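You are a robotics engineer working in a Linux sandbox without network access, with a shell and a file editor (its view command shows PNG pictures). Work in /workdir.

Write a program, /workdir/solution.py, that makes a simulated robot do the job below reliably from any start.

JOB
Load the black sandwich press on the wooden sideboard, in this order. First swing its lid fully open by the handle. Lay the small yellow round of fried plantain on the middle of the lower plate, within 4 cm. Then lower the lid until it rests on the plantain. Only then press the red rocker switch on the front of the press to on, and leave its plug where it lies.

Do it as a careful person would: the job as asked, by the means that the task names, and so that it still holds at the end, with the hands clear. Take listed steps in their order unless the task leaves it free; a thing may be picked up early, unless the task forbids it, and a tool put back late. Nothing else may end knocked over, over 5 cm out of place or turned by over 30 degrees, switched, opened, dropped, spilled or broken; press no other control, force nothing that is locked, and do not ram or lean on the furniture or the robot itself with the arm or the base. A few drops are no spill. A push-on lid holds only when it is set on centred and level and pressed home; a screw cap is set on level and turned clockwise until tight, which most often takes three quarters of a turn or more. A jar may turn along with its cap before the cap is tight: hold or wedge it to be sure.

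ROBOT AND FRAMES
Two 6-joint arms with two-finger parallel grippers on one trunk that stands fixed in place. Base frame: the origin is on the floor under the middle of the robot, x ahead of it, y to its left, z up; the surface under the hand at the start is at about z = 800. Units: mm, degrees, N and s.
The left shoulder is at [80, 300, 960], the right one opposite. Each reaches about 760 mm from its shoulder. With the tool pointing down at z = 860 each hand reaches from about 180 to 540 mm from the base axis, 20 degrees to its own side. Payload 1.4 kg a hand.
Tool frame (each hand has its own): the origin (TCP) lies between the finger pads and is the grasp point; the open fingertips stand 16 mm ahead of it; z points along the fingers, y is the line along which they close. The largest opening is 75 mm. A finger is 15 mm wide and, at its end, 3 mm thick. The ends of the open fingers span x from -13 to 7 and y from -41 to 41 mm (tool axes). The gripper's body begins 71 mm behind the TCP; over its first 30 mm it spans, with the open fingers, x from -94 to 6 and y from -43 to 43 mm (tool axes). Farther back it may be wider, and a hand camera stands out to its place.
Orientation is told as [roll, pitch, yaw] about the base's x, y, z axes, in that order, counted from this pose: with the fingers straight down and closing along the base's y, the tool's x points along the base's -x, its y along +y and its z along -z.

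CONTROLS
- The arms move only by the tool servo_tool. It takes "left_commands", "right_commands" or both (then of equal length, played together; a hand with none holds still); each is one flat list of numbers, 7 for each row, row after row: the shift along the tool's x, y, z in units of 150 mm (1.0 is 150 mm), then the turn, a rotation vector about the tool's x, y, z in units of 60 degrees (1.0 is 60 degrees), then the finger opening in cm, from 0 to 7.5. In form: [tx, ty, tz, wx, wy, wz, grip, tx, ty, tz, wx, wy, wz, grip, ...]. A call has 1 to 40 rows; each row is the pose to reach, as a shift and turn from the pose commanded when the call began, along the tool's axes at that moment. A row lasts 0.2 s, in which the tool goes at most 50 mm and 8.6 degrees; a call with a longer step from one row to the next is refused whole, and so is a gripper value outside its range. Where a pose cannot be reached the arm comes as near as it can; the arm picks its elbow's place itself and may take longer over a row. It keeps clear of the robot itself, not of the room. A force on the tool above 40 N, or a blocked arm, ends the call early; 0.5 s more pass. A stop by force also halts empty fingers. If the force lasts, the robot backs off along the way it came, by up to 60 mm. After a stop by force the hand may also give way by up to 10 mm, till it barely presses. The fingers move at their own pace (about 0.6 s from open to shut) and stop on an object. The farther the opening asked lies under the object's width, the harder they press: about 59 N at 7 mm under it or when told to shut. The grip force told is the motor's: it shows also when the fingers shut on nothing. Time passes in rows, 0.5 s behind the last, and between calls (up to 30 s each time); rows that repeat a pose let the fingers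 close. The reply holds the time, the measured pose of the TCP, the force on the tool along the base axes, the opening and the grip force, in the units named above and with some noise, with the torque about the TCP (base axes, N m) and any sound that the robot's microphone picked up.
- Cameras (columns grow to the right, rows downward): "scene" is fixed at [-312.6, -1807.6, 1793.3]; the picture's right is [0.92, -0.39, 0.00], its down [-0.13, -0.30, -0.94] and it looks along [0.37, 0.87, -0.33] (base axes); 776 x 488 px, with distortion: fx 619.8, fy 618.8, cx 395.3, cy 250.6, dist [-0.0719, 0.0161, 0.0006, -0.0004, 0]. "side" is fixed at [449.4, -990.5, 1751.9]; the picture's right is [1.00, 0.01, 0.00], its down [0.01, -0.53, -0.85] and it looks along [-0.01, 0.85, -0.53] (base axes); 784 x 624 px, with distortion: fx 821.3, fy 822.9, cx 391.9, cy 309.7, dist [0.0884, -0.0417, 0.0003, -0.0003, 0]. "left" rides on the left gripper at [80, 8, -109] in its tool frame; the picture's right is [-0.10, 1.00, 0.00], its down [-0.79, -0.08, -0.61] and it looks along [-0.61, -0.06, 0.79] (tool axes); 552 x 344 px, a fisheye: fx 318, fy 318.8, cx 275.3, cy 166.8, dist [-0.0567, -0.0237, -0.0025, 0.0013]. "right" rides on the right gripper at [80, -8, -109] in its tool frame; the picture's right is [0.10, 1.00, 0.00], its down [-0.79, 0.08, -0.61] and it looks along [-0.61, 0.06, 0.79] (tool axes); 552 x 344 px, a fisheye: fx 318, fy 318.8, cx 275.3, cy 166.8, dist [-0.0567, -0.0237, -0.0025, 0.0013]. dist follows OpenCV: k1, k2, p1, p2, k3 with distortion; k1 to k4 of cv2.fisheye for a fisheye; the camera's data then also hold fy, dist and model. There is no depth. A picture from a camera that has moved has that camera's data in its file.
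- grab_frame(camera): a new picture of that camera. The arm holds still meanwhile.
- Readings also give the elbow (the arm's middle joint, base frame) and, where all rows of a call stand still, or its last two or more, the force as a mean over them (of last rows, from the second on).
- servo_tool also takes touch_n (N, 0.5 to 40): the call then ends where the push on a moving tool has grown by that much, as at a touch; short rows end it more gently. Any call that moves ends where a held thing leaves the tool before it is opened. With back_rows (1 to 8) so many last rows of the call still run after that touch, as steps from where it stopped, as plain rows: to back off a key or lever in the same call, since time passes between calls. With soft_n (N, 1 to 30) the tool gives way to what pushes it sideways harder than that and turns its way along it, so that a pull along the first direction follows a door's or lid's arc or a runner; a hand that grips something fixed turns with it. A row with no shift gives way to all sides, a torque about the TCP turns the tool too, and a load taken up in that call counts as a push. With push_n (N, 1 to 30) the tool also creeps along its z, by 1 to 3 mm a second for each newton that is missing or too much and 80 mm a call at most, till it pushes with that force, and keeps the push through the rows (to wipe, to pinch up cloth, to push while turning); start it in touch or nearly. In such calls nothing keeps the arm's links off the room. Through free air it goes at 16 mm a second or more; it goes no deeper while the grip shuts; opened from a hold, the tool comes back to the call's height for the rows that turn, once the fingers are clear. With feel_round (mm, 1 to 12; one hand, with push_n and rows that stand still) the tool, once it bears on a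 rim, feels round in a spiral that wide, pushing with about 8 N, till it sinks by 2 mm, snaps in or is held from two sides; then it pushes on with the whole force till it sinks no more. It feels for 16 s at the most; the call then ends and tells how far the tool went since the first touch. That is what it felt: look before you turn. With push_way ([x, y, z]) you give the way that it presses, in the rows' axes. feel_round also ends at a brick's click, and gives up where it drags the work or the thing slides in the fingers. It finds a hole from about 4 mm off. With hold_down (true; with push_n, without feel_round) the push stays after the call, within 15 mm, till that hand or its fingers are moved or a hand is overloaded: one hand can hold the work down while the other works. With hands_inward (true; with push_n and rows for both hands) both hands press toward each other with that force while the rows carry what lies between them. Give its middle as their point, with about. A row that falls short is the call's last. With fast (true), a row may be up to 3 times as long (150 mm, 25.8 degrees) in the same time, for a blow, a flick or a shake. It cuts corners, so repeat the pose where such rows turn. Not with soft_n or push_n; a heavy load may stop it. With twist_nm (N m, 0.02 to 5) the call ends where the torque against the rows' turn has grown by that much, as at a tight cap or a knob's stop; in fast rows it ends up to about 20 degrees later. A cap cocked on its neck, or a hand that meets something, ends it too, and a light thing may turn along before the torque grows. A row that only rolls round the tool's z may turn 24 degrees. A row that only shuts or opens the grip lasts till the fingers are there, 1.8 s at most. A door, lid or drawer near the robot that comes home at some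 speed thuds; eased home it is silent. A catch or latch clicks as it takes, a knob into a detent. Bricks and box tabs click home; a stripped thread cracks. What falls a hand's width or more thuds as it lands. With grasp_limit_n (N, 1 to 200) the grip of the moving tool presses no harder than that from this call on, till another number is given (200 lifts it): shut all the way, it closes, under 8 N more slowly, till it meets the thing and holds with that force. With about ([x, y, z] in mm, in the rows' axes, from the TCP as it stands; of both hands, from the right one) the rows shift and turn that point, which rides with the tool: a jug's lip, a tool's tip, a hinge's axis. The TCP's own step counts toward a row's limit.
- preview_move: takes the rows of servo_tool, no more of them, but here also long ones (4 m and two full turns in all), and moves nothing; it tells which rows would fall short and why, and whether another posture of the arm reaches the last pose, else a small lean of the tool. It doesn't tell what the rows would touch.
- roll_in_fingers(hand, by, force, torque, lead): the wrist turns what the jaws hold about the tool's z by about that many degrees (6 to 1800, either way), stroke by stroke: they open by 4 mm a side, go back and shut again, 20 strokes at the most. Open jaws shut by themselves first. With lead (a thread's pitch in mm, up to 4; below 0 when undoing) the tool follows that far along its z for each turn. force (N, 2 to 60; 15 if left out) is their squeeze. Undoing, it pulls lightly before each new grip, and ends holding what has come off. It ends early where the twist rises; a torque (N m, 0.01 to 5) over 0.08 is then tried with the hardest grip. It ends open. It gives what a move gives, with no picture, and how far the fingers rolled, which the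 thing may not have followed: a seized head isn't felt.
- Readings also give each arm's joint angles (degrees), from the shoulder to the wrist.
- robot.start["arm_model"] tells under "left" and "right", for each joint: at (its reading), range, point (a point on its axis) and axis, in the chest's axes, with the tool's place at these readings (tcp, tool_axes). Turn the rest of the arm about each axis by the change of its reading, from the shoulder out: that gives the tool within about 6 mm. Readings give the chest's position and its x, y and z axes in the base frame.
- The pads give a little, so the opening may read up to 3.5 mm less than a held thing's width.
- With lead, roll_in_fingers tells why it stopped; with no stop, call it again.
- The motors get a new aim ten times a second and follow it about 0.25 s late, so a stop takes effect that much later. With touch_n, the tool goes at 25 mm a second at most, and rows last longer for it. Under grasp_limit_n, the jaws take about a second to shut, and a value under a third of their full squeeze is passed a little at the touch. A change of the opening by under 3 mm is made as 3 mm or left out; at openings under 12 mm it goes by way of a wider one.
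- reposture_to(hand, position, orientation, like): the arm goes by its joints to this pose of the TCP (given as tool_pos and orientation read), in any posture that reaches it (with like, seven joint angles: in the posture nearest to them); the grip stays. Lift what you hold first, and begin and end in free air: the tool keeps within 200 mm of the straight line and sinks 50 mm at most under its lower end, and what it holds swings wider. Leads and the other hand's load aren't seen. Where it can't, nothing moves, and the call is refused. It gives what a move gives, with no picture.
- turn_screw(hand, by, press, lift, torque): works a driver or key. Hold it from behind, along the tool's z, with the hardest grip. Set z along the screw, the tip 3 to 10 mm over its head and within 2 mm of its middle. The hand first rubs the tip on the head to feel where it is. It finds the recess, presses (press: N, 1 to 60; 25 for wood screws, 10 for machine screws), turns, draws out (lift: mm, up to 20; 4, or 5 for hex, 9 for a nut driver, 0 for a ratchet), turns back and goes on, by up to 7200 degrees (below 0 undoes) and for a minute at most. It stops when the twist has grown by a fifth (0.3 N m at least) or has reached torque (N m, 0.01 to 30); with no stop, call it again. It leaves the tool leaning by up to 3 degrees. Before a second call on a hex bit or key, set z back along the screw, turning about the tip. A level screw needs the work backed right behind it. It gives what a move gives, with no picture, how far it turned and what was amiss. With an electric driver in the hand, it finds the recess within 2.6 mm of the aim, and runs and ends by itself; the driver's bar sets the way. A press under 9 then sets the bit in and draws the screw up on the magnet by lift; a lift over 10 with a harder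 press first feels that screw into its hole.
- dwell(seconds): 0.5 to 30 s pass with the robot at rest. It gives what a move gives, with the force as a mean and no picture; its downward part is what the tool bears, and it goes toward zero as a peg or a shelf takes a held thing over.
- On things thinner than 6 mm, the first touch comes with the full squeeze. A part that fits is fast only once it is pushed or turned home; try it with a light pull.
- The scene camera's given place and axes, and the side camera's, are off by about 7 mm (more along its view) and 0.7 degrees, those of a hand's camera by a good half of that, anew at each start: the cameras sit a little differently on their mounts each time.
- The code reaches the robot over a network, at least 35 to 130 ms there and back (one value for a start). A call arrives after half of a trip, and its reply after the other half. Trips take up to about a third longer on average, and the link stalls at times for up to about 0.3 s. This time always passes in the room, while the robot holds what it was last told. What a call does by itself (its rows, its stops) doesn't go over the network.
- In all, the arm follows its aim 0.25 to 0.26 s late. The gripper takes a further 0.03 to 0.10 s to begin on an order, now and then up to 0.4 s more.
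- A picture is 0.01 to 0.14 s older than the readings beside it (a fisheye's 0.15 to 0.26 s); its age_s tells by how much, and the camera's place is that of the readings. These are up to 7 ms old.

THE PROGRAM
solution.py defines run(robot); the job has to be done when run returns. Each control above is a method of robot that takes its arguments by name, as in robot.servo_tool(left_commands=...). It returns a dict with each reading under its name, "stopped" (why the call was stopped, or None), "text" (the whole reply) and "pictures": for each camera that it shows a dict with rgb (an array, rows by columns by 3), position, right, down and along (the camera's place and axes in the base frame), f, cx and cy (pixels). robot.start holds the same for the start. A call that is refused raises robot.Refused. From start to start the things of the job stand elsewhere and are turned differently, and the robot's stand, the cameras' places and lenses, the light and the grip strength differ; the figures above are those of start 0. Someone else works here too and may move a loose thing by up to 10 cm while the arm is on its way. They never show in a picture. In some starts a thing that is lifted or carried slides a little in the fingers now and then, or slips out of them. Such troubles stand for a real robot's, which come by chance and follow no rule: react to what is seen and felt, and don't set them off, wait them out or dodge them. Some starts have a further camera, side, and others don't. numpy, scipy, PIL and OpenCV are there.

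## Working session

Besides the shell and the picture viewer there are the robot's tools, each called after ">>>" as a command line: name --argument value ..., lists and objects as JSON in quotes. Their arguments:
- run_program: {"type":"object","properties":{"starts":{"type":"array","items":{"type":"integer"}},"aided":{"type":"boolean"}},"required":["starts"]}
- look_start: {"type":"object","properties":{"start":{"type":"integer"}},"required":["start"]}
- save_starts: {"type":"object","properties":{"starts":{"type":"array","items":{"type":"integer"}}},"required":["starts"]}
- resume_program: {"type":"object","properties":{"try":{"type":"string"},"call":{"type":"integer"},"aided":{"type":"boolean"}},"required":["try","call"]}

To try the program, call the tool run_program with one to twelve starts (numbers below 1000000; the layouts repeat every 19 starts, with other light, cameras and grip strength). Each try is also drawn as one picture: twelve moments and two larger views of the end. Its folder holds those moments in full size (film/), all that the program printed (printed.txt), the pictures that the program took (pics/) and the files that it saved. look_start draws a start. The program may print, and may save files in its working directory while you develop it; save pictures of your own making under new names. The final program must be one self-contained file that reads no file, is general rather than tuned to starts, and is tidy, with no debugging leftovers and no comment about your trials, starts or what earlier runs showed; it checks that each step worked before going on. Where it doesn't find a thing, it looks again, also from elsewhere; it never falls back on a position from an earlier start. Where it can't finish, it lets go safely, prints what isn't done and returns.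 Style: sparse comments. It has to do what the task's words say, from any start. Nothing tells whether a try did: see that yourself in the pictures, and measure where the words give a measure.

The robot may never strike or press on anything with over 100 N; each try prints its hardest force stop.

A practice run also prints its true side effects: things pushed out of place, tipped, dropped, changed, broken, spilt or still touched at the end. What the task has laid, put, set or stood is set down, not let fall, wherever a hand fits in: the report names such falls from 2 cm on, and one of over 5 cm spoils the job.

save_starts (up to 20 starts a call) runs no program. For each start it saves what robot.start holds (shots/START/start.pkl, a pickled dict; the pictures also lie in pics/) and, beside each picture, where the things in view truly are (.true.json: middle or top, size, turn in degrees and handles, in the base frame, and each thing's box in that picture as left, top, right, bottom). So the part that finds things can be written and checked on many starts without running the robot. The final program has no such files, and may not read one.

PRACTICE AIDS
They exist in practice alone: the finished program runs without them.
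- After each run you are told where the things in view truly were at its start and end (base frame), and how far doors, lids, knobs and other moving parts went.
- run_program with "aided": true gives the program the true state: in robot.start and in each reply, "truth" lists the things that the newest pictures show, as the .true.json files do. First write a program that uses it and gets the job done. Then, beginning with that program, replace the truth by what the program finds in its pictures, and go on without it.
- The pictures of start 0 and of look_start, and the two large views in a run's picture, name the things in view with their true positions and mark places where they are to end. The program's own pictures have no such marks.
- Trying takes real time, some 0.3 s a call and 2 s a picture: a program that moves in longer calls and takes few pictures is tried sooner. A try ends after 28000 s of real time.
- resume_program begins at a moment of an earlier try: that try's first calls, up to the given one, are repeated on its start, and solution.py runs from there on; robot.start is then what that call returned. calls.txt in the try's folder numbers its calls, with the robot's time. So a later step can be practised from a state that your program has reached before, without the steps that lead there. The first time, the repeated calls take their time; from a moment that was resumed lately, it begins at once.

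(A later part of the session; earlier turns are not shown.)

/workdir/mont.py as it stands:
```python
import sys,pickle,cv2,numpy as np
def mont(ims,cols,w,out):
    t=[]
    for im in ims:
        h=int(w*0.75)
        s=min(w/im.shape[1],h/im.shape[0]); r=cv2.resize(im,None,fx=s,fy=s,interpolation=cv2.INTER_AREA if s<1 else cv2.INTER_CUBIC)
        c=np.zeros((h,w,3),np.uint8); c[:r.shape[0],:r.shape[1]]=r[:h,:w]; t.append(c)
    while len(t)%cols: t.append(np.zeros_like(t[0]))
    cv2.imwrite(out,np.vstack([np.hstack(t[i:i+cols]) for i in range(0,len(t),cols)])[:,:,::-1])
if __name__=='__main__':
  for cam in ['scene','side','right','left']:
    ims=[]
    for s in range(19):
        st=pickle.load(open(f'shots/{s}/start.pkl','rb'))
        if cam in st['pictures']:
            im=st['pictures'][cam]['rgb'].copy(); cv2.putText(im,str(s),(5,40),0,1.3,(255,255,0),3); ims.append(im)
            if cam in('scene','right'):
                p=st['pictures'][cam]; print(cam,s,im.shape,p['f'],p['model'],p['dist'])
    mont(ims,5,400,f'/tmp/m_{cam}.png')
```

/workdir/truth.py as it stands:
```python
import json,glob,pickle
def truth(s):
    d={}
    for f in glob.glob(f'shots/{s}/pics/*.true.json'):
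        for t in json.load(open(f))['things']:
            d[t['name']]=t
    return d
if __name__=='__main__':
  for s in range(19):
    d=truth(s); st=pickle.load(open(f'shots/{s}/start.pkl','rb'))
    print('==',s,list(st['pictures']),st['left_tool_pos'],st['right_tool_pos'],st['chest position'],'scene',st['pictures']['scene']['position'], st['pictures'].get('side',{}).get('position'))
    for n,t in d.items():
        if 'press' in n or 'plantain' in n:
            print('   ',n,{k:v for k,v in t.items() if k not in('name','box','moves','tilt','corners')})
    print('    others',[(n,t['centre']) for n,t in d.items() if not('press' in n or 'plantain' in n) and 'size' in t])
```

View /tmp/a.png

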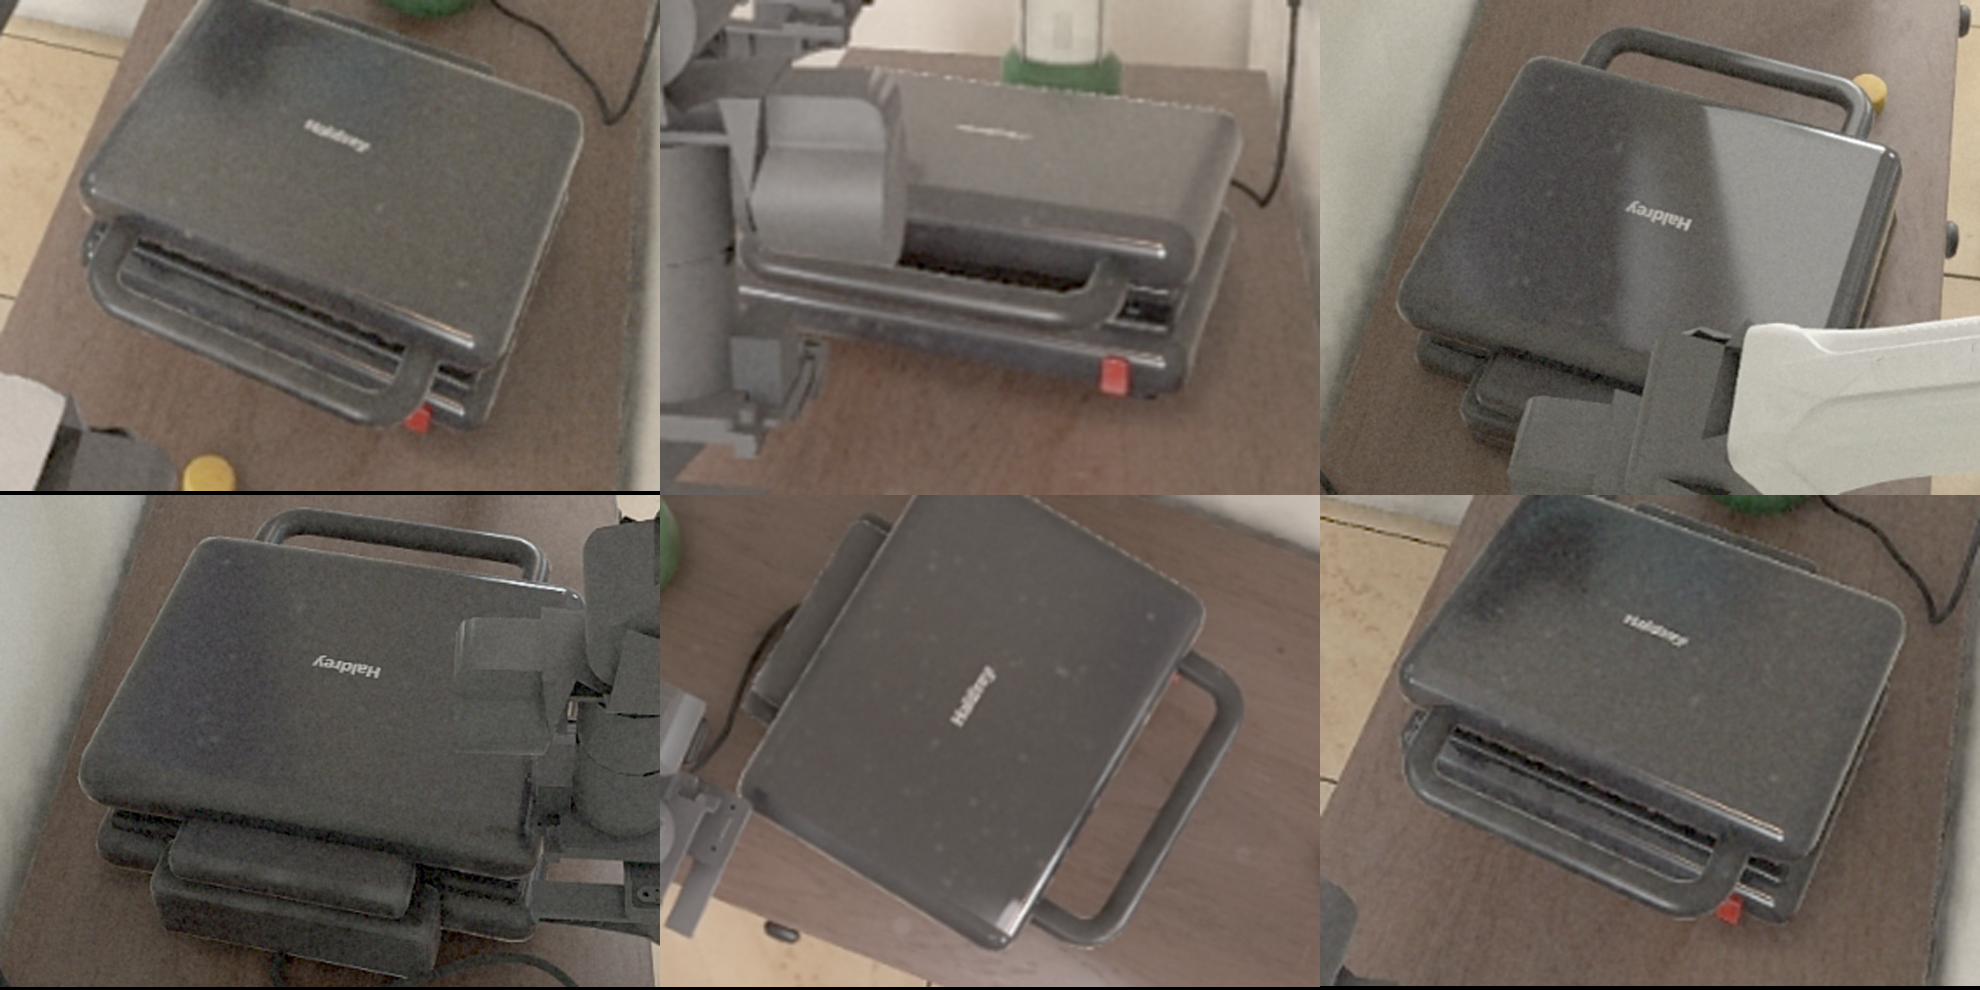

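```bash
cd /workdir; cat > kin.py <<'E'
import numpy as np,pickle
from scipy.spatial.transform import Rotation as Rot
from scipy.optimize import least_squares
ST=pickle.load(open('shots/0/start.pkl','rb'))
def rot(ax,a):
    x,y,z=ax; K=np.array([[0,-z,y],[z,0,-x],[-y,x,0.]]); return np.eye(3)+np.sin(a)*K+(1-np.cos(a))*K@K
class Arm:
    def __init__(s,hand,st=ST):
        m=st['arm_model'][hand]; I=[0,1,3,4,5,6]
        s.at=np.array(m['at'])[I]; s.rng=np.array(m['range'])[I]; s.pt=np.array(m['point'])[I]+[0,0,960]
        s.ax=np.array(m['axis'])[I]; s.ax/=np.linalg.norm(s.ax,axis=1)[:,None]
        s.tcp=np.array(m['tcp'])+[0,0,960]; s.R=Rot.from_matrix(np.array(m['tool_axes']).T).as_matrix()
    def fk(s,q,full=False):
        R=np.eye(3); t=np.zeros(3); P=[];A=[]
        for i in range(6):
            P.append(R@s.pt[i]+t); A.append(R@s.ax[i])
            Q=rot(s.ax[i],np.radians(q[i]-s.at[i])); t=t+R@(s.pt[i]-Q@s.pt[i]); R=R@Q
        if full: return R@s.tcp+t,R@s.R,np.array(P),np.array(A)
        return R@s.tcp+t,R@s.R
    def ik(s,p,R,q0=None,it=60):
        q=np.array(s.at if q0 is None else q0,float)
        for _ in range(it):
            pp,RR,P,A=s.fk(q,True)
            e=np.r_[p-pp,200*Rot.from_matrix(R@RR.T).as_rotvec()]
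            if np.linalg.norm(e)<0.05: break
            J=np.vstack([np.cross(A,pp-P).T,200*A.T])
            dq=np.degrees(np.linalg.solve(J.T@J+25*np.eye(6),J.T@e)); dq*=min(1,15/max(abs(dq).max(),1e-9))
            q=np.clip(q+dq,s.rng[:,0],s.rng[:,1])
        return q,np.linalg.norm(e)
    def margin(s,q): return np.minimum(q-s.rng[:,0],s.rng[:,1]-q).min()
def press(px,py,yaw=-10):
    return np.array([px,py,871.]),rot([0,0,1],np.radians(yaw))
if __name__=='__main__':
    np.set_printoptions(precision=0,suppress=True,linewidth=150)
    L=Arm('left')
    for name,beta,sx in [('axial x->hinge',0,1),('axial x->out',0,-1),('b-20',-20,1),('b20',20,1),('b20o',20,-1),('b40',40,1),('b40o',40,-1)]:
      print(name)
      for px,py in [(497,201),(597,201),(597,351),(497,301)]:
        o,Rp=press(px,py); q=None; out=[]
        for a in [0,25,50,75,100]:
            Rl=Rp@rot([-1,0,0],np.radians(a))
            b=np.radians(beta); z=np.array([np.cos(b),np.sin(b),0]); x=sx*np.array([-np.sin(b),np.cos(b),0]); y=np.cross(z,x)
            p=o+Rl@[-90,-295,14]; R=Rl@np.c_[x,y,z]
            best=None
            for q0 in ([q] if q is not None else [])+[[30,20,90,0,90,r] for r in(-90,0,90)]:
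                qq,e=L.ik(p,R,q0)
                if best is None or e<best[1]-0.5: best=(qq,e)
            q,e=best; out.append(f'{q} {e:.0f}')
        print('  ',px,py,' | '.join(out))
E
python3 kin.py
```

```text
axial x->hinge
   497 201 [ 72.  54. 116. -80. 152. -90.] 0 | [ 69.  23. 126. -58. 149. -65.] 0 | [ 60.  -7. 130. -33. 140. -40.] 0 | [ 37. -30. 131. -11. 117. -15.] 0 | [ -5. -34. 132.  -8.  75.  10.] 0
   597 201 [ 60.  58. 104. -72. 140. -90.] 0 | [ 57.  30. 113. -53. 137. -65.] 0 | [ 46.   6. 117. -33. 126. -40.] 0 | [ 25. -10. 118. -18. 105. -15.] 0 | [ -3. -10. 118. -18.  77.  10.] 0
   597 351 [ 47.  48. 137. -88. 127. -90.] 37 | [ 41.  11. 143. -63. 121. -65.] 0 | [ 24. -14. 135. -31. 104. -40.] 0 | [ -5. -16. 123. -16.  75. -15.] 0 | [-29.  -1. 110. -19.  51.  10.] 0
   497 301 [ 66.  48. 141. -88. 146. -90.] 44 | [ 62.   7. 148. -65. 142. -65.] 0 | [ 47. -28. 144. -26. 127. -40.] 0 | [  9. -40. 135.  -5.  89. -15.] 0 | [-31. -26. 129. -12.  49.  10.] 0
axial x->out
   497 201 [ 65.  49. 136. -88. 145.  90.] 34 | [ 62.  20. 144. -74. 142. 115.] 0 | [ 52.  -9. 149. -50. 132. 118.] 79 | [ 28. -30. 153. -33. 108. 118.] 168 | [   3.  -32.  154.  -32.   83. -118.] 186
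   597 201 [ 51.  52. 122. -84. 131.  90.] 0 | [ 48.  28. 129. -67. 128. 115.] 0 | [ 38.   7. 134. -51. 118. 118.] 79 | [ 19.  -5. 136. -41.  99. 118.] 168 | [   2.   -5.  137.  -42.   82. -118.] 186
   597 351 [ 32.  47. 150. -88. 112.  90.] 107 | [ 27.  15. 152. -77. 107. 115.] 0 | [ 11.  -7. 148. -51.  91. 118.] 79 | [-11.  -8. 139. -41.  69. 118.] 168 | [ -26.    2.  130.  -42.   54. -118.] 186
   497 301 [ 55.  47. 164. -88. 135.  90.] 171 | [ 50.   7. 163. -81. 130. 115.] 0 | [ 32. -29. 161. -42. 112. 118.] 79 | [ -2. -38. 156. -28.  78. 118.] 168 | [ -25.  -26.  152.  -36.   55. -118.] 186
b-20
   497 201 [ 68.  50. 131. -88. 128. -90.] 11 | [ 65.  23. 139. -83. 127. -73.] 0 | [ 56.  -6. 146. -68. 121. -51.] 0 | [ 33. -29. 149. -50. 107. -22.] 0 | [ -2. -33. 151. -48.  82.  14.] 0
   597 201 [ 55.  53. 118. -81. 115. -90.] 0 | [ 51.  30. 126. -75. 113. -70.] 0 | [ 41.   8. 131. -66. 107. -47.] 0 | [ 22.  -6. 134. -57.  97. -18.] 0 | [ -2.  -6. 134. -58.  83.  13.] 0
   597 351 [ 38.  47. 148. -88.  98. -90.] 91 | [ 32.  15. 151. -85.  94. -67.] 0 | [ 16.  -8. 147. -65.  83. -40.] 0 | [ -8. -10. 138. -58.  68.  -8.] 0 | [-29.   3. 126. -63.  57.  24.] 0
   497 301 [ 60.  47. 156. -88. 120. -90.] 123 | [ 55.  10. 160. -88. 117. -71.] 5 | [ 39. -27. 160. -58. 105. -46.] 0 | [  4. -40. 153. -43.  79. -12.] 0 | [-29. -23. 148. -58.  57.  24.] 0
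b20
   497 201 [ 72.  60.  99. -69. 172. -90.] 0 | [ 70.  27. 101.  -3. 166. -32.] 0 | [ 61.   1. 103.  17. 150. -14.] 0 | [ 37. -19. 106.  26. 120.  -4.] 0 | [ -6. -23. 109.  25.  72.   4.] 0
   597 201 [ 62.  66.  85. -61. 162. -90.] 0 | [ 58.  35.  92. -17. 155. -48.] 0 | [ 48.  13.  92.   8. 139. -24.] 0 | [ 26.  -2.  92.  20. 110.  -8.] 0 | [-4. -2. 93. 20. 74.  5.] 0
   597 351 [ 51.  52. 123. -85. 151. -90.] 0 | [ 46.  13. 127. -36. 143. -55.] 0 | [ 29.  -8. 116.  -0. 121. -32.] 0 | [ -1.  -9.  99.  19.  85. -18.] 0 | [-28.   8.  81.  27.  51.  -6.] 0
   497 301 [ 68.  51. 126. -87. 168. -90.] 0 | [ 64.   9. 128. -22. 160. -42.] 0 | [ 50. -18. 122.  11. 140. -23.] 0 | [ 13. -29. 112.  26.  98. -13.] 0 | [-29. -16. 103.  29.  51.  -6.] 0
b20o
   497 201 [ 71.  52. 124. -85. 171.  90.] 0 | [ 68.  15. 128. -23. 164. 118.] 91 | [ 57. -13. 132.  -1. 147. 118.] 161 | [ 32. -34. 135.  10. 116. 118.] 199 | [   0.  -37.  137.   10.   77. -118.] 200
   597 201 [ 58.  55. 112. -77. 158.  90.] 0 | [ 54.  26. 118. -36. 152. 118.] 40 | [ 43.   2. 120. -11. 134. 118.] 128 | [ 22. -12. 122.  -0. 106. 118.] 185 | [   0.  -12.  123.   -1.   77. -118.] 200
   597 351 [ 43.  48. 143. -88. 143.  90.] 64 | [ 37.   7. 146. -52. 135. 118.] 14 | [ 19. -15. 137. -15. 112. 118.] 94 | [ -8. -16. 125.   1.  78. 118.] 149 | [-31.  -0. 111.   6.  49. 118.] 194
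   497 301 [ 64.  47. 148. -88. 164.  90.] 77 | [ 60.  -1. 151. -39. 156. 118.] 54 | [ 42. -32. 146.  -2. 133. 118.] 125 | [  3. -41. 138.  13.  89. 118.] 163 | [-33. -26. 130.  13.  47. 118.] 189
b40
   497 201 [ 70.  92.   9.  88. 174.  49.] 133 | [ 68.  70.  11.  88. 164.  35.] 99 | [ 58.  23.  63.  72. 148.  17.] 0 | [ 35.  -2.  76.  60. 118.   6.] 0 | [-5. -6. 80. 57. 72. -2.] 0
   597 201 [ 61.  91.  14.  53. 178. -22.] 11 | [ 58.  67.  19.  75. 163.   1.] 3 | [ 47.  36.  45.  64. 143.   0.] 0 | [ 26.  18.  53.  60. 112.  -1.] 0 | [-3. 17. 55. 60. 73. -1.] 0
   597 351 [ 51.  57. 107. -74. 171. -90.] 0 | [ 47.  23. 100.  12. 158. -27.] 0 | [ 31.   6.  88.  36. 131. -18.] 0 | [  2.   7.  68.  53.  94. -16.] 0 | [-25.  40.  14.  84.  58. -18.] 0
   497 301 [ 66.  88.  18.  88. 175.  71.] 237 | [ 62.  28.  87.  63. 164.  18.] 0 | [ 49.  -0.  92.  53. 143.   2.] 0 | [ 15. -12.  86.  55. 104.  -8.] 0 | [-25.   1.  72.  65.  58. -17.] 0
b40o
   497 201 [ 72.  92.  18.  88. 168. -95.] 247 | [  70.   39.   78.   87.  163. -118.] 61 | [  62.    5.   99.   59.  149. -118.] 141 | [  40.  -21.  110.   48.  122. -118.] 186 | [ -9. -26. 114.  45.  69. 118.] 203
   597 201 [ 61.  70.  89. -88. 178.  57.] 57 | [  58.   37.   85.   44.  164. -118.] 205 | [  49.   13.   94.   39.  143. -118.] 214 | [ 23.  -6.  99.  38. 110. 118.] 212 | [ -6.  -5.  99.  38.  71. 118.] 210
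   597 351 [ 49.  50. 130. -88. 169.  90.] 10 | [ 44.   8. 128.  -5. 155. 118.] 106 | [ 25. -11. 118.  21. 127. 118.] 142 | [ -4. -11. 103.  36.  88. 118.] 148 | [-30.   8.  82.  51.  55. 118.] 142
   497 301 [ 68.  64.  88.  88. 172. -91.] 105 | [  64.   14.  115.   56.  164. -118.] 133 | [  51.  -18.  123.   43.  145. -118.] 204 | [  8. -32. 116.  45.  98. 118.] 176 | [-31. -15. 104.  53.  54. 118.] 137
```

>>> save_starts --starts '[19,20,21,30,37,38,49,56,1000,5011]'

```text
shots/19: start.pkl, pics/000_scene.true.json, pics/000_right.true.json, pics/000_left.true.json, pics/000_side.true.json
shots/20: start.pkl, pics/000_scene.true.json, pics/000_right.true.json, pics/000_left.true.json, pics/000_side.true.json
shots/21: start.pkl, pics/000_scene.true.json, pics/000_right.true.json, pics/000_left.true.json, pics/000_side.true.json
shots/30: start.pkl, pics/000_scene.true.json, pics/000_right.true.json, pics/000_left.true.json
shots/37: start.pkl, pics/000_scene.true.json, pics/000_right.true.json, pics/000_left.true.json, pics/000_side.true.json
shots/38: start.pkl, pics/000_scene.true.json, pics/000_right.true.json, pics/000_left.true.json, pics/000_side.true.json
shots/49: start.pkl, pics/000_scene.true.json, pics/000_right.true.json, pics/000_left.true.json, pics/000_side.true.json
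shots/56: start.pkl, pics/000_scene.true.json, pics/000_right.true.json, pics/000_left.true.json, pics/000_side.true.json
shots/1000: start.pkl, pics/000_scene.true.json, pics/000_right.true.json, pics/000_left.true.json
shots/5011: start.pkl, pics/000_scene.true.json, pics/000_right.true.json, pics/000_left.true.json, pics/000_side.true.json
```

```bash
cd /workdir; python3 -c "
import pickle
from truth import truth
for s in [0,19,38,1,20,2,21,11,30,49,18,37,56,12,1000,14,5011]:
    d=truth(s); st=pickle.load(open(f'shots/{s}/start.pkl','rb'))
    print(s,s%19,d['sandwich press plate']['pivot'],d['sandwich press']['yaw'],d['fried plantain round']['centre'],st['left_tool_pos'],st['pictures']['scene']['position'],st['pictures']['scene']['f'], st['pictures'].get('side',{}).get('position'),st['pictures']['left']['f'])
"
python3 -c "
import pickle,cv2,numpy as np
from mont import mont
ims=[]
for s,c,b in [(10,'side',(300,80,560,275)),(5,'side',(420,100,620,250)),(17,'side',(330,80,590,275)),(9,'side',(240,400,520,610)),(6,'scene',(170,290,430,485)),(0,'right',(60,90,400,344))]:
    st=pickle.load(open(f'shots/{s}/start.pkl','rb'))
    im=st['pictures'][c]['rgb']
    cr=im[b[1]:b[3],b[0]:b[2]]
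    ims.append((255*(cr/255.)**0.55).astype(np.uint8))
mont(ims,3,600,'/tmp/a.png')
"
```

```text
0 0 [547.0, 201.0, 871.0] -10.0 [346.0, -134.0, 811.0] [397.0, 300.9, 884.9] [ -312.6 -1807.6  1793.3] 619.8 [ 449.4 -990.5 1751.9] 318.0
19 0 [547.0, 201.0, 871.0] -10.0 [346.0, -134.0, 811.0] [397.2, 299.3, 884.9] [  -78.  -1446.8  1458.2] 619.8 [ 352.7 -480.6 1784.4] 318.0
38 0 [547.0, 201.0, 871.0] -10.0 [346.0, -134.0, 811.0] [397.2, 300.9, 885.1] [  562.2 -1551.6  1359.9] 619.8 [  621.5 -1101.3  2230.4] 318.0
1 1 [547.0, 201.0, 871.0] -10.0 [435.0, -140.0, 811.0] [395.6, 300.5, 886.1] [ -316.5 -1869.7  1601.8] 619.8 [  99.2 -174.2 2227.6] 318.0
20 1 [547.0, 201.0, 871.0] -10.0 [435.0, -140.0, 811.0] [395.9, 299.3, 886.6] [ 216.2  -40.4 1908.9] 515.9 [  43.   733.8 1942.1] 318.0
2 2 [547.0, 251.0, 871.0] -10.0 [349.0, -226.0, 811.0] [306.4, 300.0, 884.8] [  25.3   69.7 2244.2] 619.8 [ 135.2 -700.2 2047.8] 318.0
21 2 [547.0, 251.0, 871.0] -10.0 [349.0, -226.0, 811.0] [306.8, 300.2, 884.6] [  50.4   58.6 2254. ] 619.8 [ 539.  -916.7 1898. ] 318.0
11 11 [497.0, 251.0, 871.0] -10.0 [399.0, -190.0, 811.0] [294.5, 377.4, 885.1] [ 263.7    4.6 1968. ] 531.0 None 318.0
30 11 [497.0, 251.0, 871.0] -10.0 [399.0, -190.0, 811.0] [294.9, 376.6, 885.3] [ 173.1    5.2 1947.7] 546.3 None 318.0
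49 11 [497.0, 251.0, 871.0] -10.0 [399.0, -190.0, 811.0] [294.1, 378.7, 885.1] [  -41.7 -2528.7  1895. ] 619.8 [ -65.6  779.6 1956.3] 318.0
18 18 [497.0, 201.0, 871.0] -10.0 [374.0, -207.0, 811.0] [302.8, 301.3, 890.1] [-1631.3 -1705.4  1494.7] 619.8 [ 227.2 -118.8 1921.8] 318.0
37 18 [497.0, 201.0, 871.0] -10.0 [374.0, -207.0, 811.0] [302.4, 301.9, 889.6] [ 121.2 -112.9 1893.5] 508.9 [ 126.   467.9 1748.8] 318.0
56 18 [497.0, 201.0, 871.0] -10.0 [374.0, -207.0, 811.0] [302.8, 299.0, 889.4] [  286.7 -1115.9  1479.7] 595.2 [ 220.6  539.8 1721.5] 318.0
12 12 [547.0, 251.0, 871.0] -10.0 [448.0, -165.0, 811.0] [305.2, 300.2, 884.6] [ 586.6 -812.  1360.5] 468.4 [ 235.6 -460.2 1807.9] 318.0
1000 12 [547.0, 251.0, 871.0] -10.0 [448.0, -165.0, 811.0] [305.3, 300.2, 884.5] [ 273.4   73.7 1953.4] 592.9 None 318.0
14 14 [547.0, 251.0, 871.0] -10.0 [433.0, -267.0, 811.0] [302.7, 301.4, 892.2] [ 234.7   40.2 1945.8] 582.3 [-113.7 -589.3 2006.3] 318.0
5011 14 [547.0, 251.0, 871.0] -10.0 [433.0, -267.0, 811.0] [302.4, 300.2, 892.4] [ 578.8 -777.2 1454.9] 407.7 [ 280.8  469.3 1814.2] 318.0
```

View /tmp/a.png

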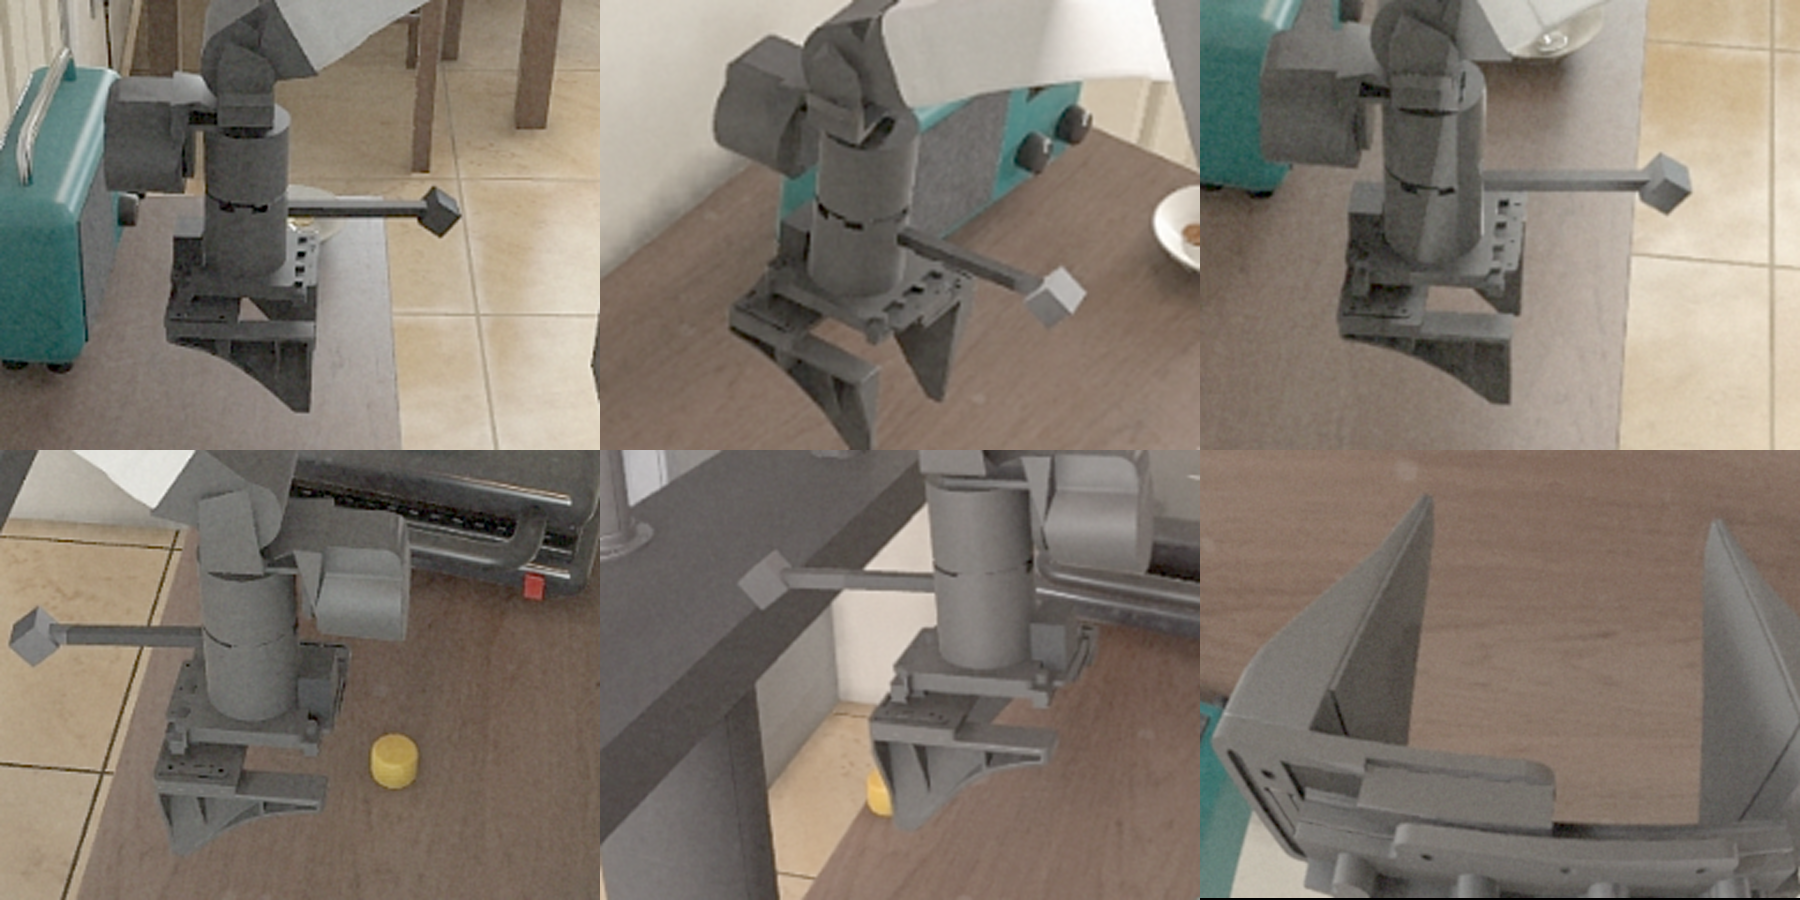

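```bash
cd /workdir; cat > gs.py <<'E'
from kin import *
np.set_printoptions(precision=0,suppress=True,linewidth=170)
L=Arm('left')
def grasp(beta,phi,sx):
    b=np.radians(beta)
    z=np.array([np.cos(b),0,-np.sin(b)]); x=sx*np.array([-np.sin(b),0,-np.cos(b)]); y=np.cross(z,x)
    return rot([1,0,0],np.radians(phi))@np.c_[x,y,z]
def ev(beta,phi,slip,sx,px,py,u=-45,yaw=-10,verbose=False):
    o,Rp=press(px,py,yaw); q=None; m=1e9
    for a in [0,25,50,75,100]:
        Rl=Rp@rot([-1,0,0],np.radians(a))
        p=o+Rl@[u,-301,14]; R=Rl@grasp(beta,phi+slip*a/100,sx)
        best=None
        for q0 in ([q] if q is not None else [[50,40,90,0,120,r] for r in(0,-90,90)]):
            qq,e=L.ik(p,R,q0,30)
            if best is None or e<best[1]-0.5: best=(qq,e)
            if e<0.1: break
        q,e=best; m=min(m,L.margin(q)-e, q[2]-30)
        if verbose: print(a,q,round(e))
    return m
if __name__=='__main__':
  P=[(497,201),(597,201),(597,301),(497,301)]
  for sx in (1,):
    for slip in (0,30):
      for beta in (25,35,45,55,65):
        print(sx,'slip',slip,'beta',beta,'  '.join(f'{phi}:{np.array([ev(beta,phi,slip,sx,*p) for p in P])}' for phi in (-15,0,15,30,45,60)))
E
time python3 gs.py
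```

```text
1 slip 0 beta 25 -15:[-26. -20. -42. -63.]  0:[13. 14. 11.  8.]  15:[33. 35. 26. 18.]  30:[29. 36. 29. 22.]  45:[21. 29. 34. 26.]  60:[14. 22. 28. 18.]
1 slip 0 beta 35 -15:[ -62.  -49.  -92. -115.]  0:[  8.  10.   2. -29.]  15:[22. 27. 15.  9.]  30:[27. 26. 20. 15.]  45:[23. 12.  9. 24.]  60:[14. -4. -5. 16.]
1 slip 0 beta 45 -15:[ -96.  -94. -163. -167.]  0:[ -17.    1.  -75. -122.]  15:[12. 15.  6.  2.]  30:[  20. -686.  -10.   -1.]  45:[-11. -31. -21.  -8.]  60:[-32. -40. -34.  -0.]
1 slip 0 beta 55 -15:[-143. -145. -244. -288.]  0:[ -92.  -72. -221. -171.]  15:[   4. -634.  -28. -190.]  30:[  -7.  -40.  -57. -141.]  45:[ -49.  -59.  -65. -116.]  60:[ -72.  -57.  -58. -105.]
1 slip 0 beta 65 -15:[-233. -235. -248. -262.]  0:[-206. -537.  -73. -236.]  15:[-643.  -43. -103. -226.]  30:[ -85.  -59.  -61. -164.]  45:[-132.  -84. -103. -156.]  60:[ -97.  -98. -100. -653.]
1 slip 30 beta 25 -15:[33. 35. 26. 18.]  0:[36. 41. 29. 22.]  15:[36. 44. 34. 28.]  30:[29. 36. 35. 34.]  45:[21. 29. 33. 26.]  60:[14. 22. 28. 18.]
1 slip 30 beta 35 -15:[22. 27. 15.  9.]  0:[27. 31. 20. 15.]  15:[35. 35.  9. 24.]  30:[32. 25. -5. 30.]  45:[23. 12. -9. 26.]  60:[14. -4.  2. 16.]
1 slip 30 beta 45 -15:[12. 17.  6.  2.]  0:[20. 23. -6. -1.]  15:[ 31.  -1. -30.  -8.]  30:[ 24. -28. -36.  -0.]  45:[-11. -27. -34.   5.]  60:[-41. -40. -28.  12.]
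1 slip 30 beta 55 -15:[   4.    7.  -18. -128.]  0:[  14.  -28.  -49. -142.]  15:[   4.  -31.  -65. -119.]  30:[ -10.  -40.  -65. -109.]  45:[-645.  -59.  -53.  -93.]  60:[-84. -57. -45. -66.]
1 slip 30 beta 65 -15:[-149.  -15.  -61. -235.]  0:[-117.  -54. -111. -191.]  15:[-644.  -68. -105. -154.]  30:[-100.  -71.  -99. -123.]  45:[ -92.  -84.  -90. -125.]  60:[ -90.  -98.  -80. -124.]
real	0m7.145s
user	0m7.089s
sys	0m0.100s
```

```bash
cd /workdir; cat > lib0.py <<'E'
import numpy as np, cv2, pickle
from scipy.spatial.transform import Rotation as Rot, Slerp
np.set_printoptions(precision=1,suppress=True,linewidth=170)
R0=np.diag([-1.,1,-1])
def rot(ax,deg): 
    ax=np.array(ax,float); return Rot.from_rotvec(ax/np.linalg.norm(ax)*np.radians(deg)).as_matrix()
def rpy2R(o): return Rot.from_euler('xyz',o,degrees=True).as_matrix()@R0
def R2rpy(R): return Rot.from_matrix(R@R0.T).as_euler('xyz',degrees=True)
def rv(R): return np.degrees(Rot.from_matrix(R).as_rotvec())
def aim(head,dip,roll=0):
    return rot([0,0,1],head)@rot([0,1,0],dip-90)@R0@rot([0,0,1],roll)
class Bot:
    def __init__(s,robot):
        s.r=robot; s.last=robot.start; s.cmd={h:s.pose(h) for h in('left','right')}; s.grip={'left':7.5,'right':7.5}; s.n=0; s.log=[]
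    def pose(s,h): return np.array(s.last[h+'_tool_pos']),rpy2R(s.last[h+'_orientation'])
    def path(s,h,wps,mm=30,deg=7):
        p,R=s.cmd[h]; out=[]
        for p1,R1 in wps:
            p1=np.array(p1,float); w=rv(R1@R.T); n=int(max(1,np.ceil(np.linalg.norm(p1-p)/mm),np.ceil(np.linalg.norm(w)/deg)))
            for i in range(1,n+1): out.append((p+(p1-p)*i/n,Rot.from_rotvec(np.radians(w)*i/n).as_matrix()@R))
            p,R=p1,R1
        return out
    def run(s,h,poses,grip=None,tag='',**kw):
        if grip is not None: s.grip[h]=grip
        for k in range(0,len(poses),40):
            p0,Rc=s.cmd[h]; rows=[]
            for p,R in poses[k:k+40]: rows+=[*(Rc.T@(p-p0)/150),*(rv(Rc.T@R)/60),s.grip[h]]
            s.last=s.r.servo_tool(**{h+'_commands':[float(v) for v in rows]},**kw)
            s.cmd[h]=poses[k:k+40][-1]
            if s.last['stopped']:
                print('STOP',s.last['stopped']); s.cmd[h]=s.pose(h); break
        s.show(h,tag); return s.last
    def show(s,h,tag=''):
        p,R=s.pose(h); L=s.last
        print(tag,h,'t',L['t'],'p',p,'dp',p-s.cmd[h][0],'dR',rv(R@s.cmd[h][1].T),'F',np.array(L[h+'_contact_force']),'op',L[h+'_opening'],L[h+'_gripper_force'],'q',np.round(L[h+'_joint angles']).astype(int)[[0,1,3,4,5,6]])
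    def go(s,h,p,R,grip=None,tag='',mm=30,deg=7,**kw): return s.run(h,s.path(h,[(p,R)],mm,deg),grip,tag,**kw)
    def snap(s,cam,name=''):
        r=s.r.grab_frame(camera=cam); s.log.append((name,cam,r)); pickle.dump(s.log,open('log.pkl','wb')); return r
E
cat > e1.py <<'E'
def run(robot):
    b=Bot(robot)
    r=b.go('left',[330,300,1050],aim(0,85),tag='up'); print(r['text']); print(r.keys()); print(list(r['pictures']))
    r=b.go('right',[380,-300,1050],aim(0,85),tag='up')
    b.go('left',[360,220,1180],aim(-25,60),tag='v1'); r=b.snap('left','v1'); print(r['text'][:600]); print(r.keys())
    b.go('right',[420,-250,1080],aim(55,55),tag='v1'); b.snap('right','v1')
    b.go('right',[520,-230,950],aim(60,35,-90),tag='v2'); b.snap('right','v2')
    b.go('right',[520,-230,950],aim(60,35,0),tag='v2'); b.snap('right','v2')
    b.go('right',[520,-230,950],aim(60,35,90),tag='v2'); b.snap('right','v2')
    b.go('right',[400,-300,1000],aim(20,70,0),tag='v3'); b.snap('right','v3')
    b.go('left',[380,60,1080],aim(-25,65),tag='v2'); b.snap('left','v2')
    b.go('left',[380,-30,980],aim(-15,50),tag='v3'); b.snap('left','v3')
    b.snap('side'); b.snap('scene')
    print(robot.preview_move(left_commands=[0,0,0.1,0,0,0,7.5])['text'])
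E
cat lib0.py e1.py > solution.py
```

```text
(no output)
```

>>> run_program --starts '[8]' --aided true

```text
start 8: the program ran to its end; ended at 25 s after 21 calls; force stops 1, the hardest at 51 N; side effects: press lid is still touched; picture: runs/003_start8/film.png
truly, at the start (base frame, mm): sandwich press plate middle [522.0, 113.0, 893.0], turned to -0.0 degrees (shut 0.0, open 100.0); fried plantain round middle [505.0, -172.0, 811.0], turned 135.0 degrees; sandwich press switch middle [611.0, -19.0, 828.0], turned to -7.0 degrees (shut -7.0, open 7.0); sandwich press plug middle [429.0, 320.0, 821.0], turned -90.0 degrees; sandwich press cord middle [453.0, 294.0, 837.0]; lantern switch middle [486.0, 430.0, 835.0], turned to -0.0 degrees (shut 0.0, open 44.0); lantern bail middle [504.0, 430.0, 978.0], turned to 0.1 degrees (shut -80.0, open 80.0); storm lantern middle [550.0, 430.0, 897.0], turned -90.0 degrees; sandwich press middle [526.0, 135.0, 834.0], turned -10.0 degrees; radio middle [602.0, -571.0, 896.0], turned -95.0 degrees; radio volume knob middle [546.0, -618.0, 856.0], turned to 0.0 degrees (shut 0.0, open 270.0); coin middle [394.0, -654.0, 811.0], turned 129.0 degrees; top sideboard drawer middle [464.0, -50.0, 630.0], slid to 0.0 (shut 0.0, open 308.0); trinket dish middle [410.0, -670.0, 812.0], turned 90.0 degrees; door key middle [410.0, -670.0, 812.0], turned 120.0 degrees; coin middle [432.0, -670.0, 809.0], turned 170.0 degrees
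truly, at the end (base frame, mm): sandwich press plate middle [522.0, 113.0, 893.0], turned to -0.0 degrees (shut 0.0, open 100.0); fried plantain round middle [505.0, -172.0, 811.0], turned 135.0 degrees; sandwich press switch middle [611.0, -19.0, 828.0], turned to -7.0 degrees (shut -7.0, open 7.0); sandwich press middle [526.0, 135.0, 834.0], turned -10.0 degrees; sandwich press cord middle [453.0, 294.0, 837.0]; sandwich press plug middle [429.0, 320.0, 821.0], turned -90.0 degrees; lantern bail middle [504.0, 430.0, 978.0], turned to 0.1 degrees (shut -80.0, open 80.0); lantern switch middle [486.0, 430.0, 835.0], turned to -0.0 degrees (shut 0.0, open 44.0); storm lantern middle [550.0, 430.0, 897.0], turned -90.0 degrees; top sideboard drawer middle [464.0, -50.0, 630.0], slid to 0.0 (shut 0.0, open 308.0); radio middle [602.0, -571.0, 896.0], turned -95.0 degrees; storm lantern cord middle [692.0, 335.0, 845.0]; storm lantern plug middle [738.0, 300.0, 1000.0], turned -90.0 degrees; radio volume knob middle [546.0, -618.0, 856.0], turned to 0.0 degrees (shut 0.0, open 270.0); coin middle [394.0, -654.0, 811.0], turned 129.0 degrees
truly, parts that move: sandwich press plate turns from 0 (shut) to 100 (open) degrees: -0 at the start, -0 to -0 on the way, -0 at the end; sandwich press switch turns from -7 (shut) to 7 (open) degrees: -7 at the start, -7 to -7 on the way, -7 at the end; lantern switch turns from 0 (shut) to 44 (open) degrees: -0 at the start, -0 to -0 on the way, -0 at the end; lantern bail turns from -80 (shut) to 80 (open) degrees: 0.1 at the start, 0.1 to 0.1 on the way, 0.1 at the end; radio volume knob turns from 0 (shut) to 270 (open) degrees: 0 at the start, 0 to 0 on the way, 0 at the end; top sideboard drawer slides from 0 (shut) to 308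 (open) mm: 0 at the start, 0 to 0 on the way, 0 at the end; radio tuning knob turns from 0 (shut) to 270 (open) degrees: 0 at the start, 0 to 0 on the way, 0 at the end
t_joint angles: [-0.3, 6.4, 0.0, 81.3, 87.2, 89.7, -0.4]
left_elbow: [108.9, 300.1, 1222.0]
right_tool_pos: [396.9, -299.7, 884.6]
right_orientation: [-0.4, -0.1, 0.5]
right_contact_force: [-0.4, -0.3, -0.2]
right_torque: [0.01, -0.01, -0.01]
right_opening: 75.0
right_gripper_force: 0.0
right_joint angles: [0.3, 26.7, 0.0, 93.4, 59.9, 90.4, -0.2]
right_elbow: [198.9, -298.9, 1196.2]
left joints allow a turn about the tool's z of: [120.0, -120.0]
chest position: [0.0, 0.0, 960.0]
chest axes: [[1.0, 0.0, 0.0], [0.0, 1.0, 0.0], [0.0, 0.0, 1.0]]
dict_keys(['stopped', 'text', 't', 'left_tool_pos', 'left_orientation', 'left_contact_force', 'left_torque', 'left_opening', 'left_gripper_force', 'left_joint angles', 'left_elbow', 'right_tool_pos', 'right_orientation', 'right_contact_force', 'right_torque', 'right_opening', 'right_gripper_force', 'right_joint angles', 'right_elbow', "left joints allow a turn about the tool's z of", 'chest position', 'chest axes', 'truth', 'pictures'])
[]
up right t 3.8 p [ 381.6 -299.9 1034.3] dp [  1.6   0.1 -15.7] dR [-0.3  1.   0.2] F [-4.1  0.2 -4. ] op 75.0 0.1 q [ 0 19 69 88 90  0]
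v1 left t 4.6 p [ 334.3  292.6 1058.9] dp [ -25.7   72.6 -121.1] dR [ 5.1 22.3 22.2] F [-4.   1.3 -5. ] op 75.0 0.1 q [ 2  6 79 88 90 -1]
taken
dict_keys(['stopped', 'text', 'taken', 'truth', 'pictures'])
v1 right t 7.2 p [ 420.4 -250.2 1066. ] dp [  0.4  -0.2 -14. ] dR [-0.5  0.7 -0.2] F [4.3 0.4 2.3] op 75.0 0.1 q [  0   9  77  72  63 -49]
v2 right t 10.4 p [ 499.8 -232.7  969. ] dp [-20.2  -2.7  19. ] dR [  4.5  12.7 -14.7] F [-1.5  0.6  1.7] op 75.0 0.0 q [  -2    7  115   23   49 -117]
v2 right t 13.8 p [ 499.8 -231.4  965.8] dp [-20.2  -1.4  15.8] dR [  4.   12.1 -14. ] F [-5.9  1.6 -2.9] op 75.0 0.1 q [ -4  18  97  32  48 -30]
v2 right t 17.2 p [ 500.5 -231.8  966.9] dp [-19.5  -1.8  16.9] dR [  4.1  12.2 -13.9] F [ 0.4 -1.2 -1.4] op 75.0 0.1 q [-10  24  97  31  44  52]
v3 right t 20.0 p [ 381.3 -278.2 1032.6] dp [-18.7  21.8  32.6] dR [  4.8  13.3 -14.5] F [2.8 1.  0.7] op 75.0 0.1 q [ 0 15 75 83 82 -3]
v2 left t 22.3 p [366.5 152.7 940.3] dp [ -13.5   92.7 -139.7] dR [ 4.8 21.7 21.9] F [-7.4  3.  -2.4] op 75.0 0.1 q [23 22 87 68 90 20]
STOP stopped in row 5 (left hand): the force on the tool passed its limit at 51 N (the readings are from after the stop); the commanded pose is now the measured one
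v3 left t 24.1 p [354.4 149.7 940.1] dp [0. 0. 0.] dR [0. 0. 0.] F [-0.3  1.6  4.4] op 74.8 0.0 q [ 32  15  96  63 107  32]
every row is in reach
```

```bash
cd /workdir; ls runs/003_start8 runs/003_start8/pics; head -20 runs/003_start8/printed.txt; cat runs/003_start8/calls.txt | cut -c1-200 | head -30
```

```text
runs/003_start8:
calls.txt
film
film.png
log.pkl
pics
printed.txt
solution.py

runs/003_start8/pics:
000_left.json
000_left.png
000_right.json
000_right.png
000_scene.json
000_scene.png
000_side.json
000_side.png
004_left.json
004_left.png
007_right.json
007_right.png
009_right.json
009_right.png
012_right.json
012_right.png
014_right.json
014_right.png
017_right.json
017_right.png
019_left.json
019_left.png
021_left.json
021_left.png
022_side.json
022_side.png
023_scene.json
023_scene.png
up left t 1.9 p [ 329.3  301.  1049.1] dp [-0.7  1.  -0.9] dR [-0.2 -0.1 -0.1] F [-5.5  0.4 -4. ] op 75.0 0.0 q [ 0  6 81 87 90  0]
t: 1.9
left_tool_pos: [329.3, 301.0, 1049.1]
left_orientation: [-0.2, -5.1, -0.1]
left_contact_force: [-5.5, 0.4, -4.0]
left_torque: [0.01, -0.14, 0.0]
left_opening: 75.0
left_gripper_force: 0.0
left_joint angles: [-0.3, 6.4, 0.0, 81.3, 87.2, 89.7, -0.4]
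left_elbow: [108.9, 300.1, 1222.0]
right_tool_pos: [396.9, -299.7, 884.6]
right_orientation: [-0.4, -0.1, 0.5]
right_contact_force: [-0.4, -0.3, -0.2]
right_torque: [0.01, -0.01, -0.01]
right_opening: 75.0
right_gripper_force: 0.0
right_joint angles: [0.3, 26.7, 0.0, 93.4, 59.9, 90.4, -0.2]
right_elbow: [198.9, -298.9, 1196.2]
left joints allow a turn about the tool's z of: [120.0, -120.0]
chest position: [0.0, 0.0, 960.0]
1 1.9 s servo_tool
2 3.8 s servo_tool
3 4.6 s servo_tool
4 4.8 s grab_frame
5 7.2 s servo_tool
6 7.3 s grab_frame
7 10.4 s servo_tool
8 10.6 s grab_frame
9 13.8 s servo_tool
10 14.0 s grab_frame
11 17.2 s servo_tool
12 17.3 s grab_frame
13 20.0 s servo_tool
14 20.2 s grab_frame
15 22.3 s servo_tool
16 22.5 s grab_frame
17 24.1 s servo_tool
18 24.2 s grab_frame
19 24.3 s grab_frame
20 24.5 s grab_frame
21 24.6 s preview_move
```

```bash
cd /workdir; cat > vp.py <<'E'
import sys,cv2,numpy as np,glob
from mont import mont
run=sys.argv[1]; fs=[]
for a in sys.argv[4:]: fs+=sorted(glob.glob(f'{run}/pics/{a}*.png'))
ims=[]
for f in fs:
    im=cv2.imread(f)[:,:,::-1]; im=(255*(im/255.)**0.65).astype(np.uint8).copy(); cv2.putText(im,f.split('/')[-1][:-4],(5,20),0,0.6,(255,255,0),2); ims.append(im)
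cols=int(sys.argv[2]); w=int(sys.argv[3]); h=int(w*344/552); t=[]
for im in ims:
    s=min(w/im.shape[1],h/im.shape[0]); r=cv2.resize(im,None,fx=s,fy=s,interpolation=cv2.INTER_AREA if s<1 else cv2.INTER_CUBIC)
    c=np.zeros((h,w,3),np.uint8); c[:r.shape[0],:r.shape[1]]=r[:h,:w]; t.append(c)
while len(t)%cols: t.append(np.zeros_like(t[0]))
cv2.imwrite('/tmp/a.png',np.vstack([np.hstack(t[i:i+cols]) for i in range(0,len(t),cols)])[:,:,::-1])
E
python3 vp.py runs/003_start8 3 552 004 007 009 012 014 017 019 021 022
```

```text
(no output)
```

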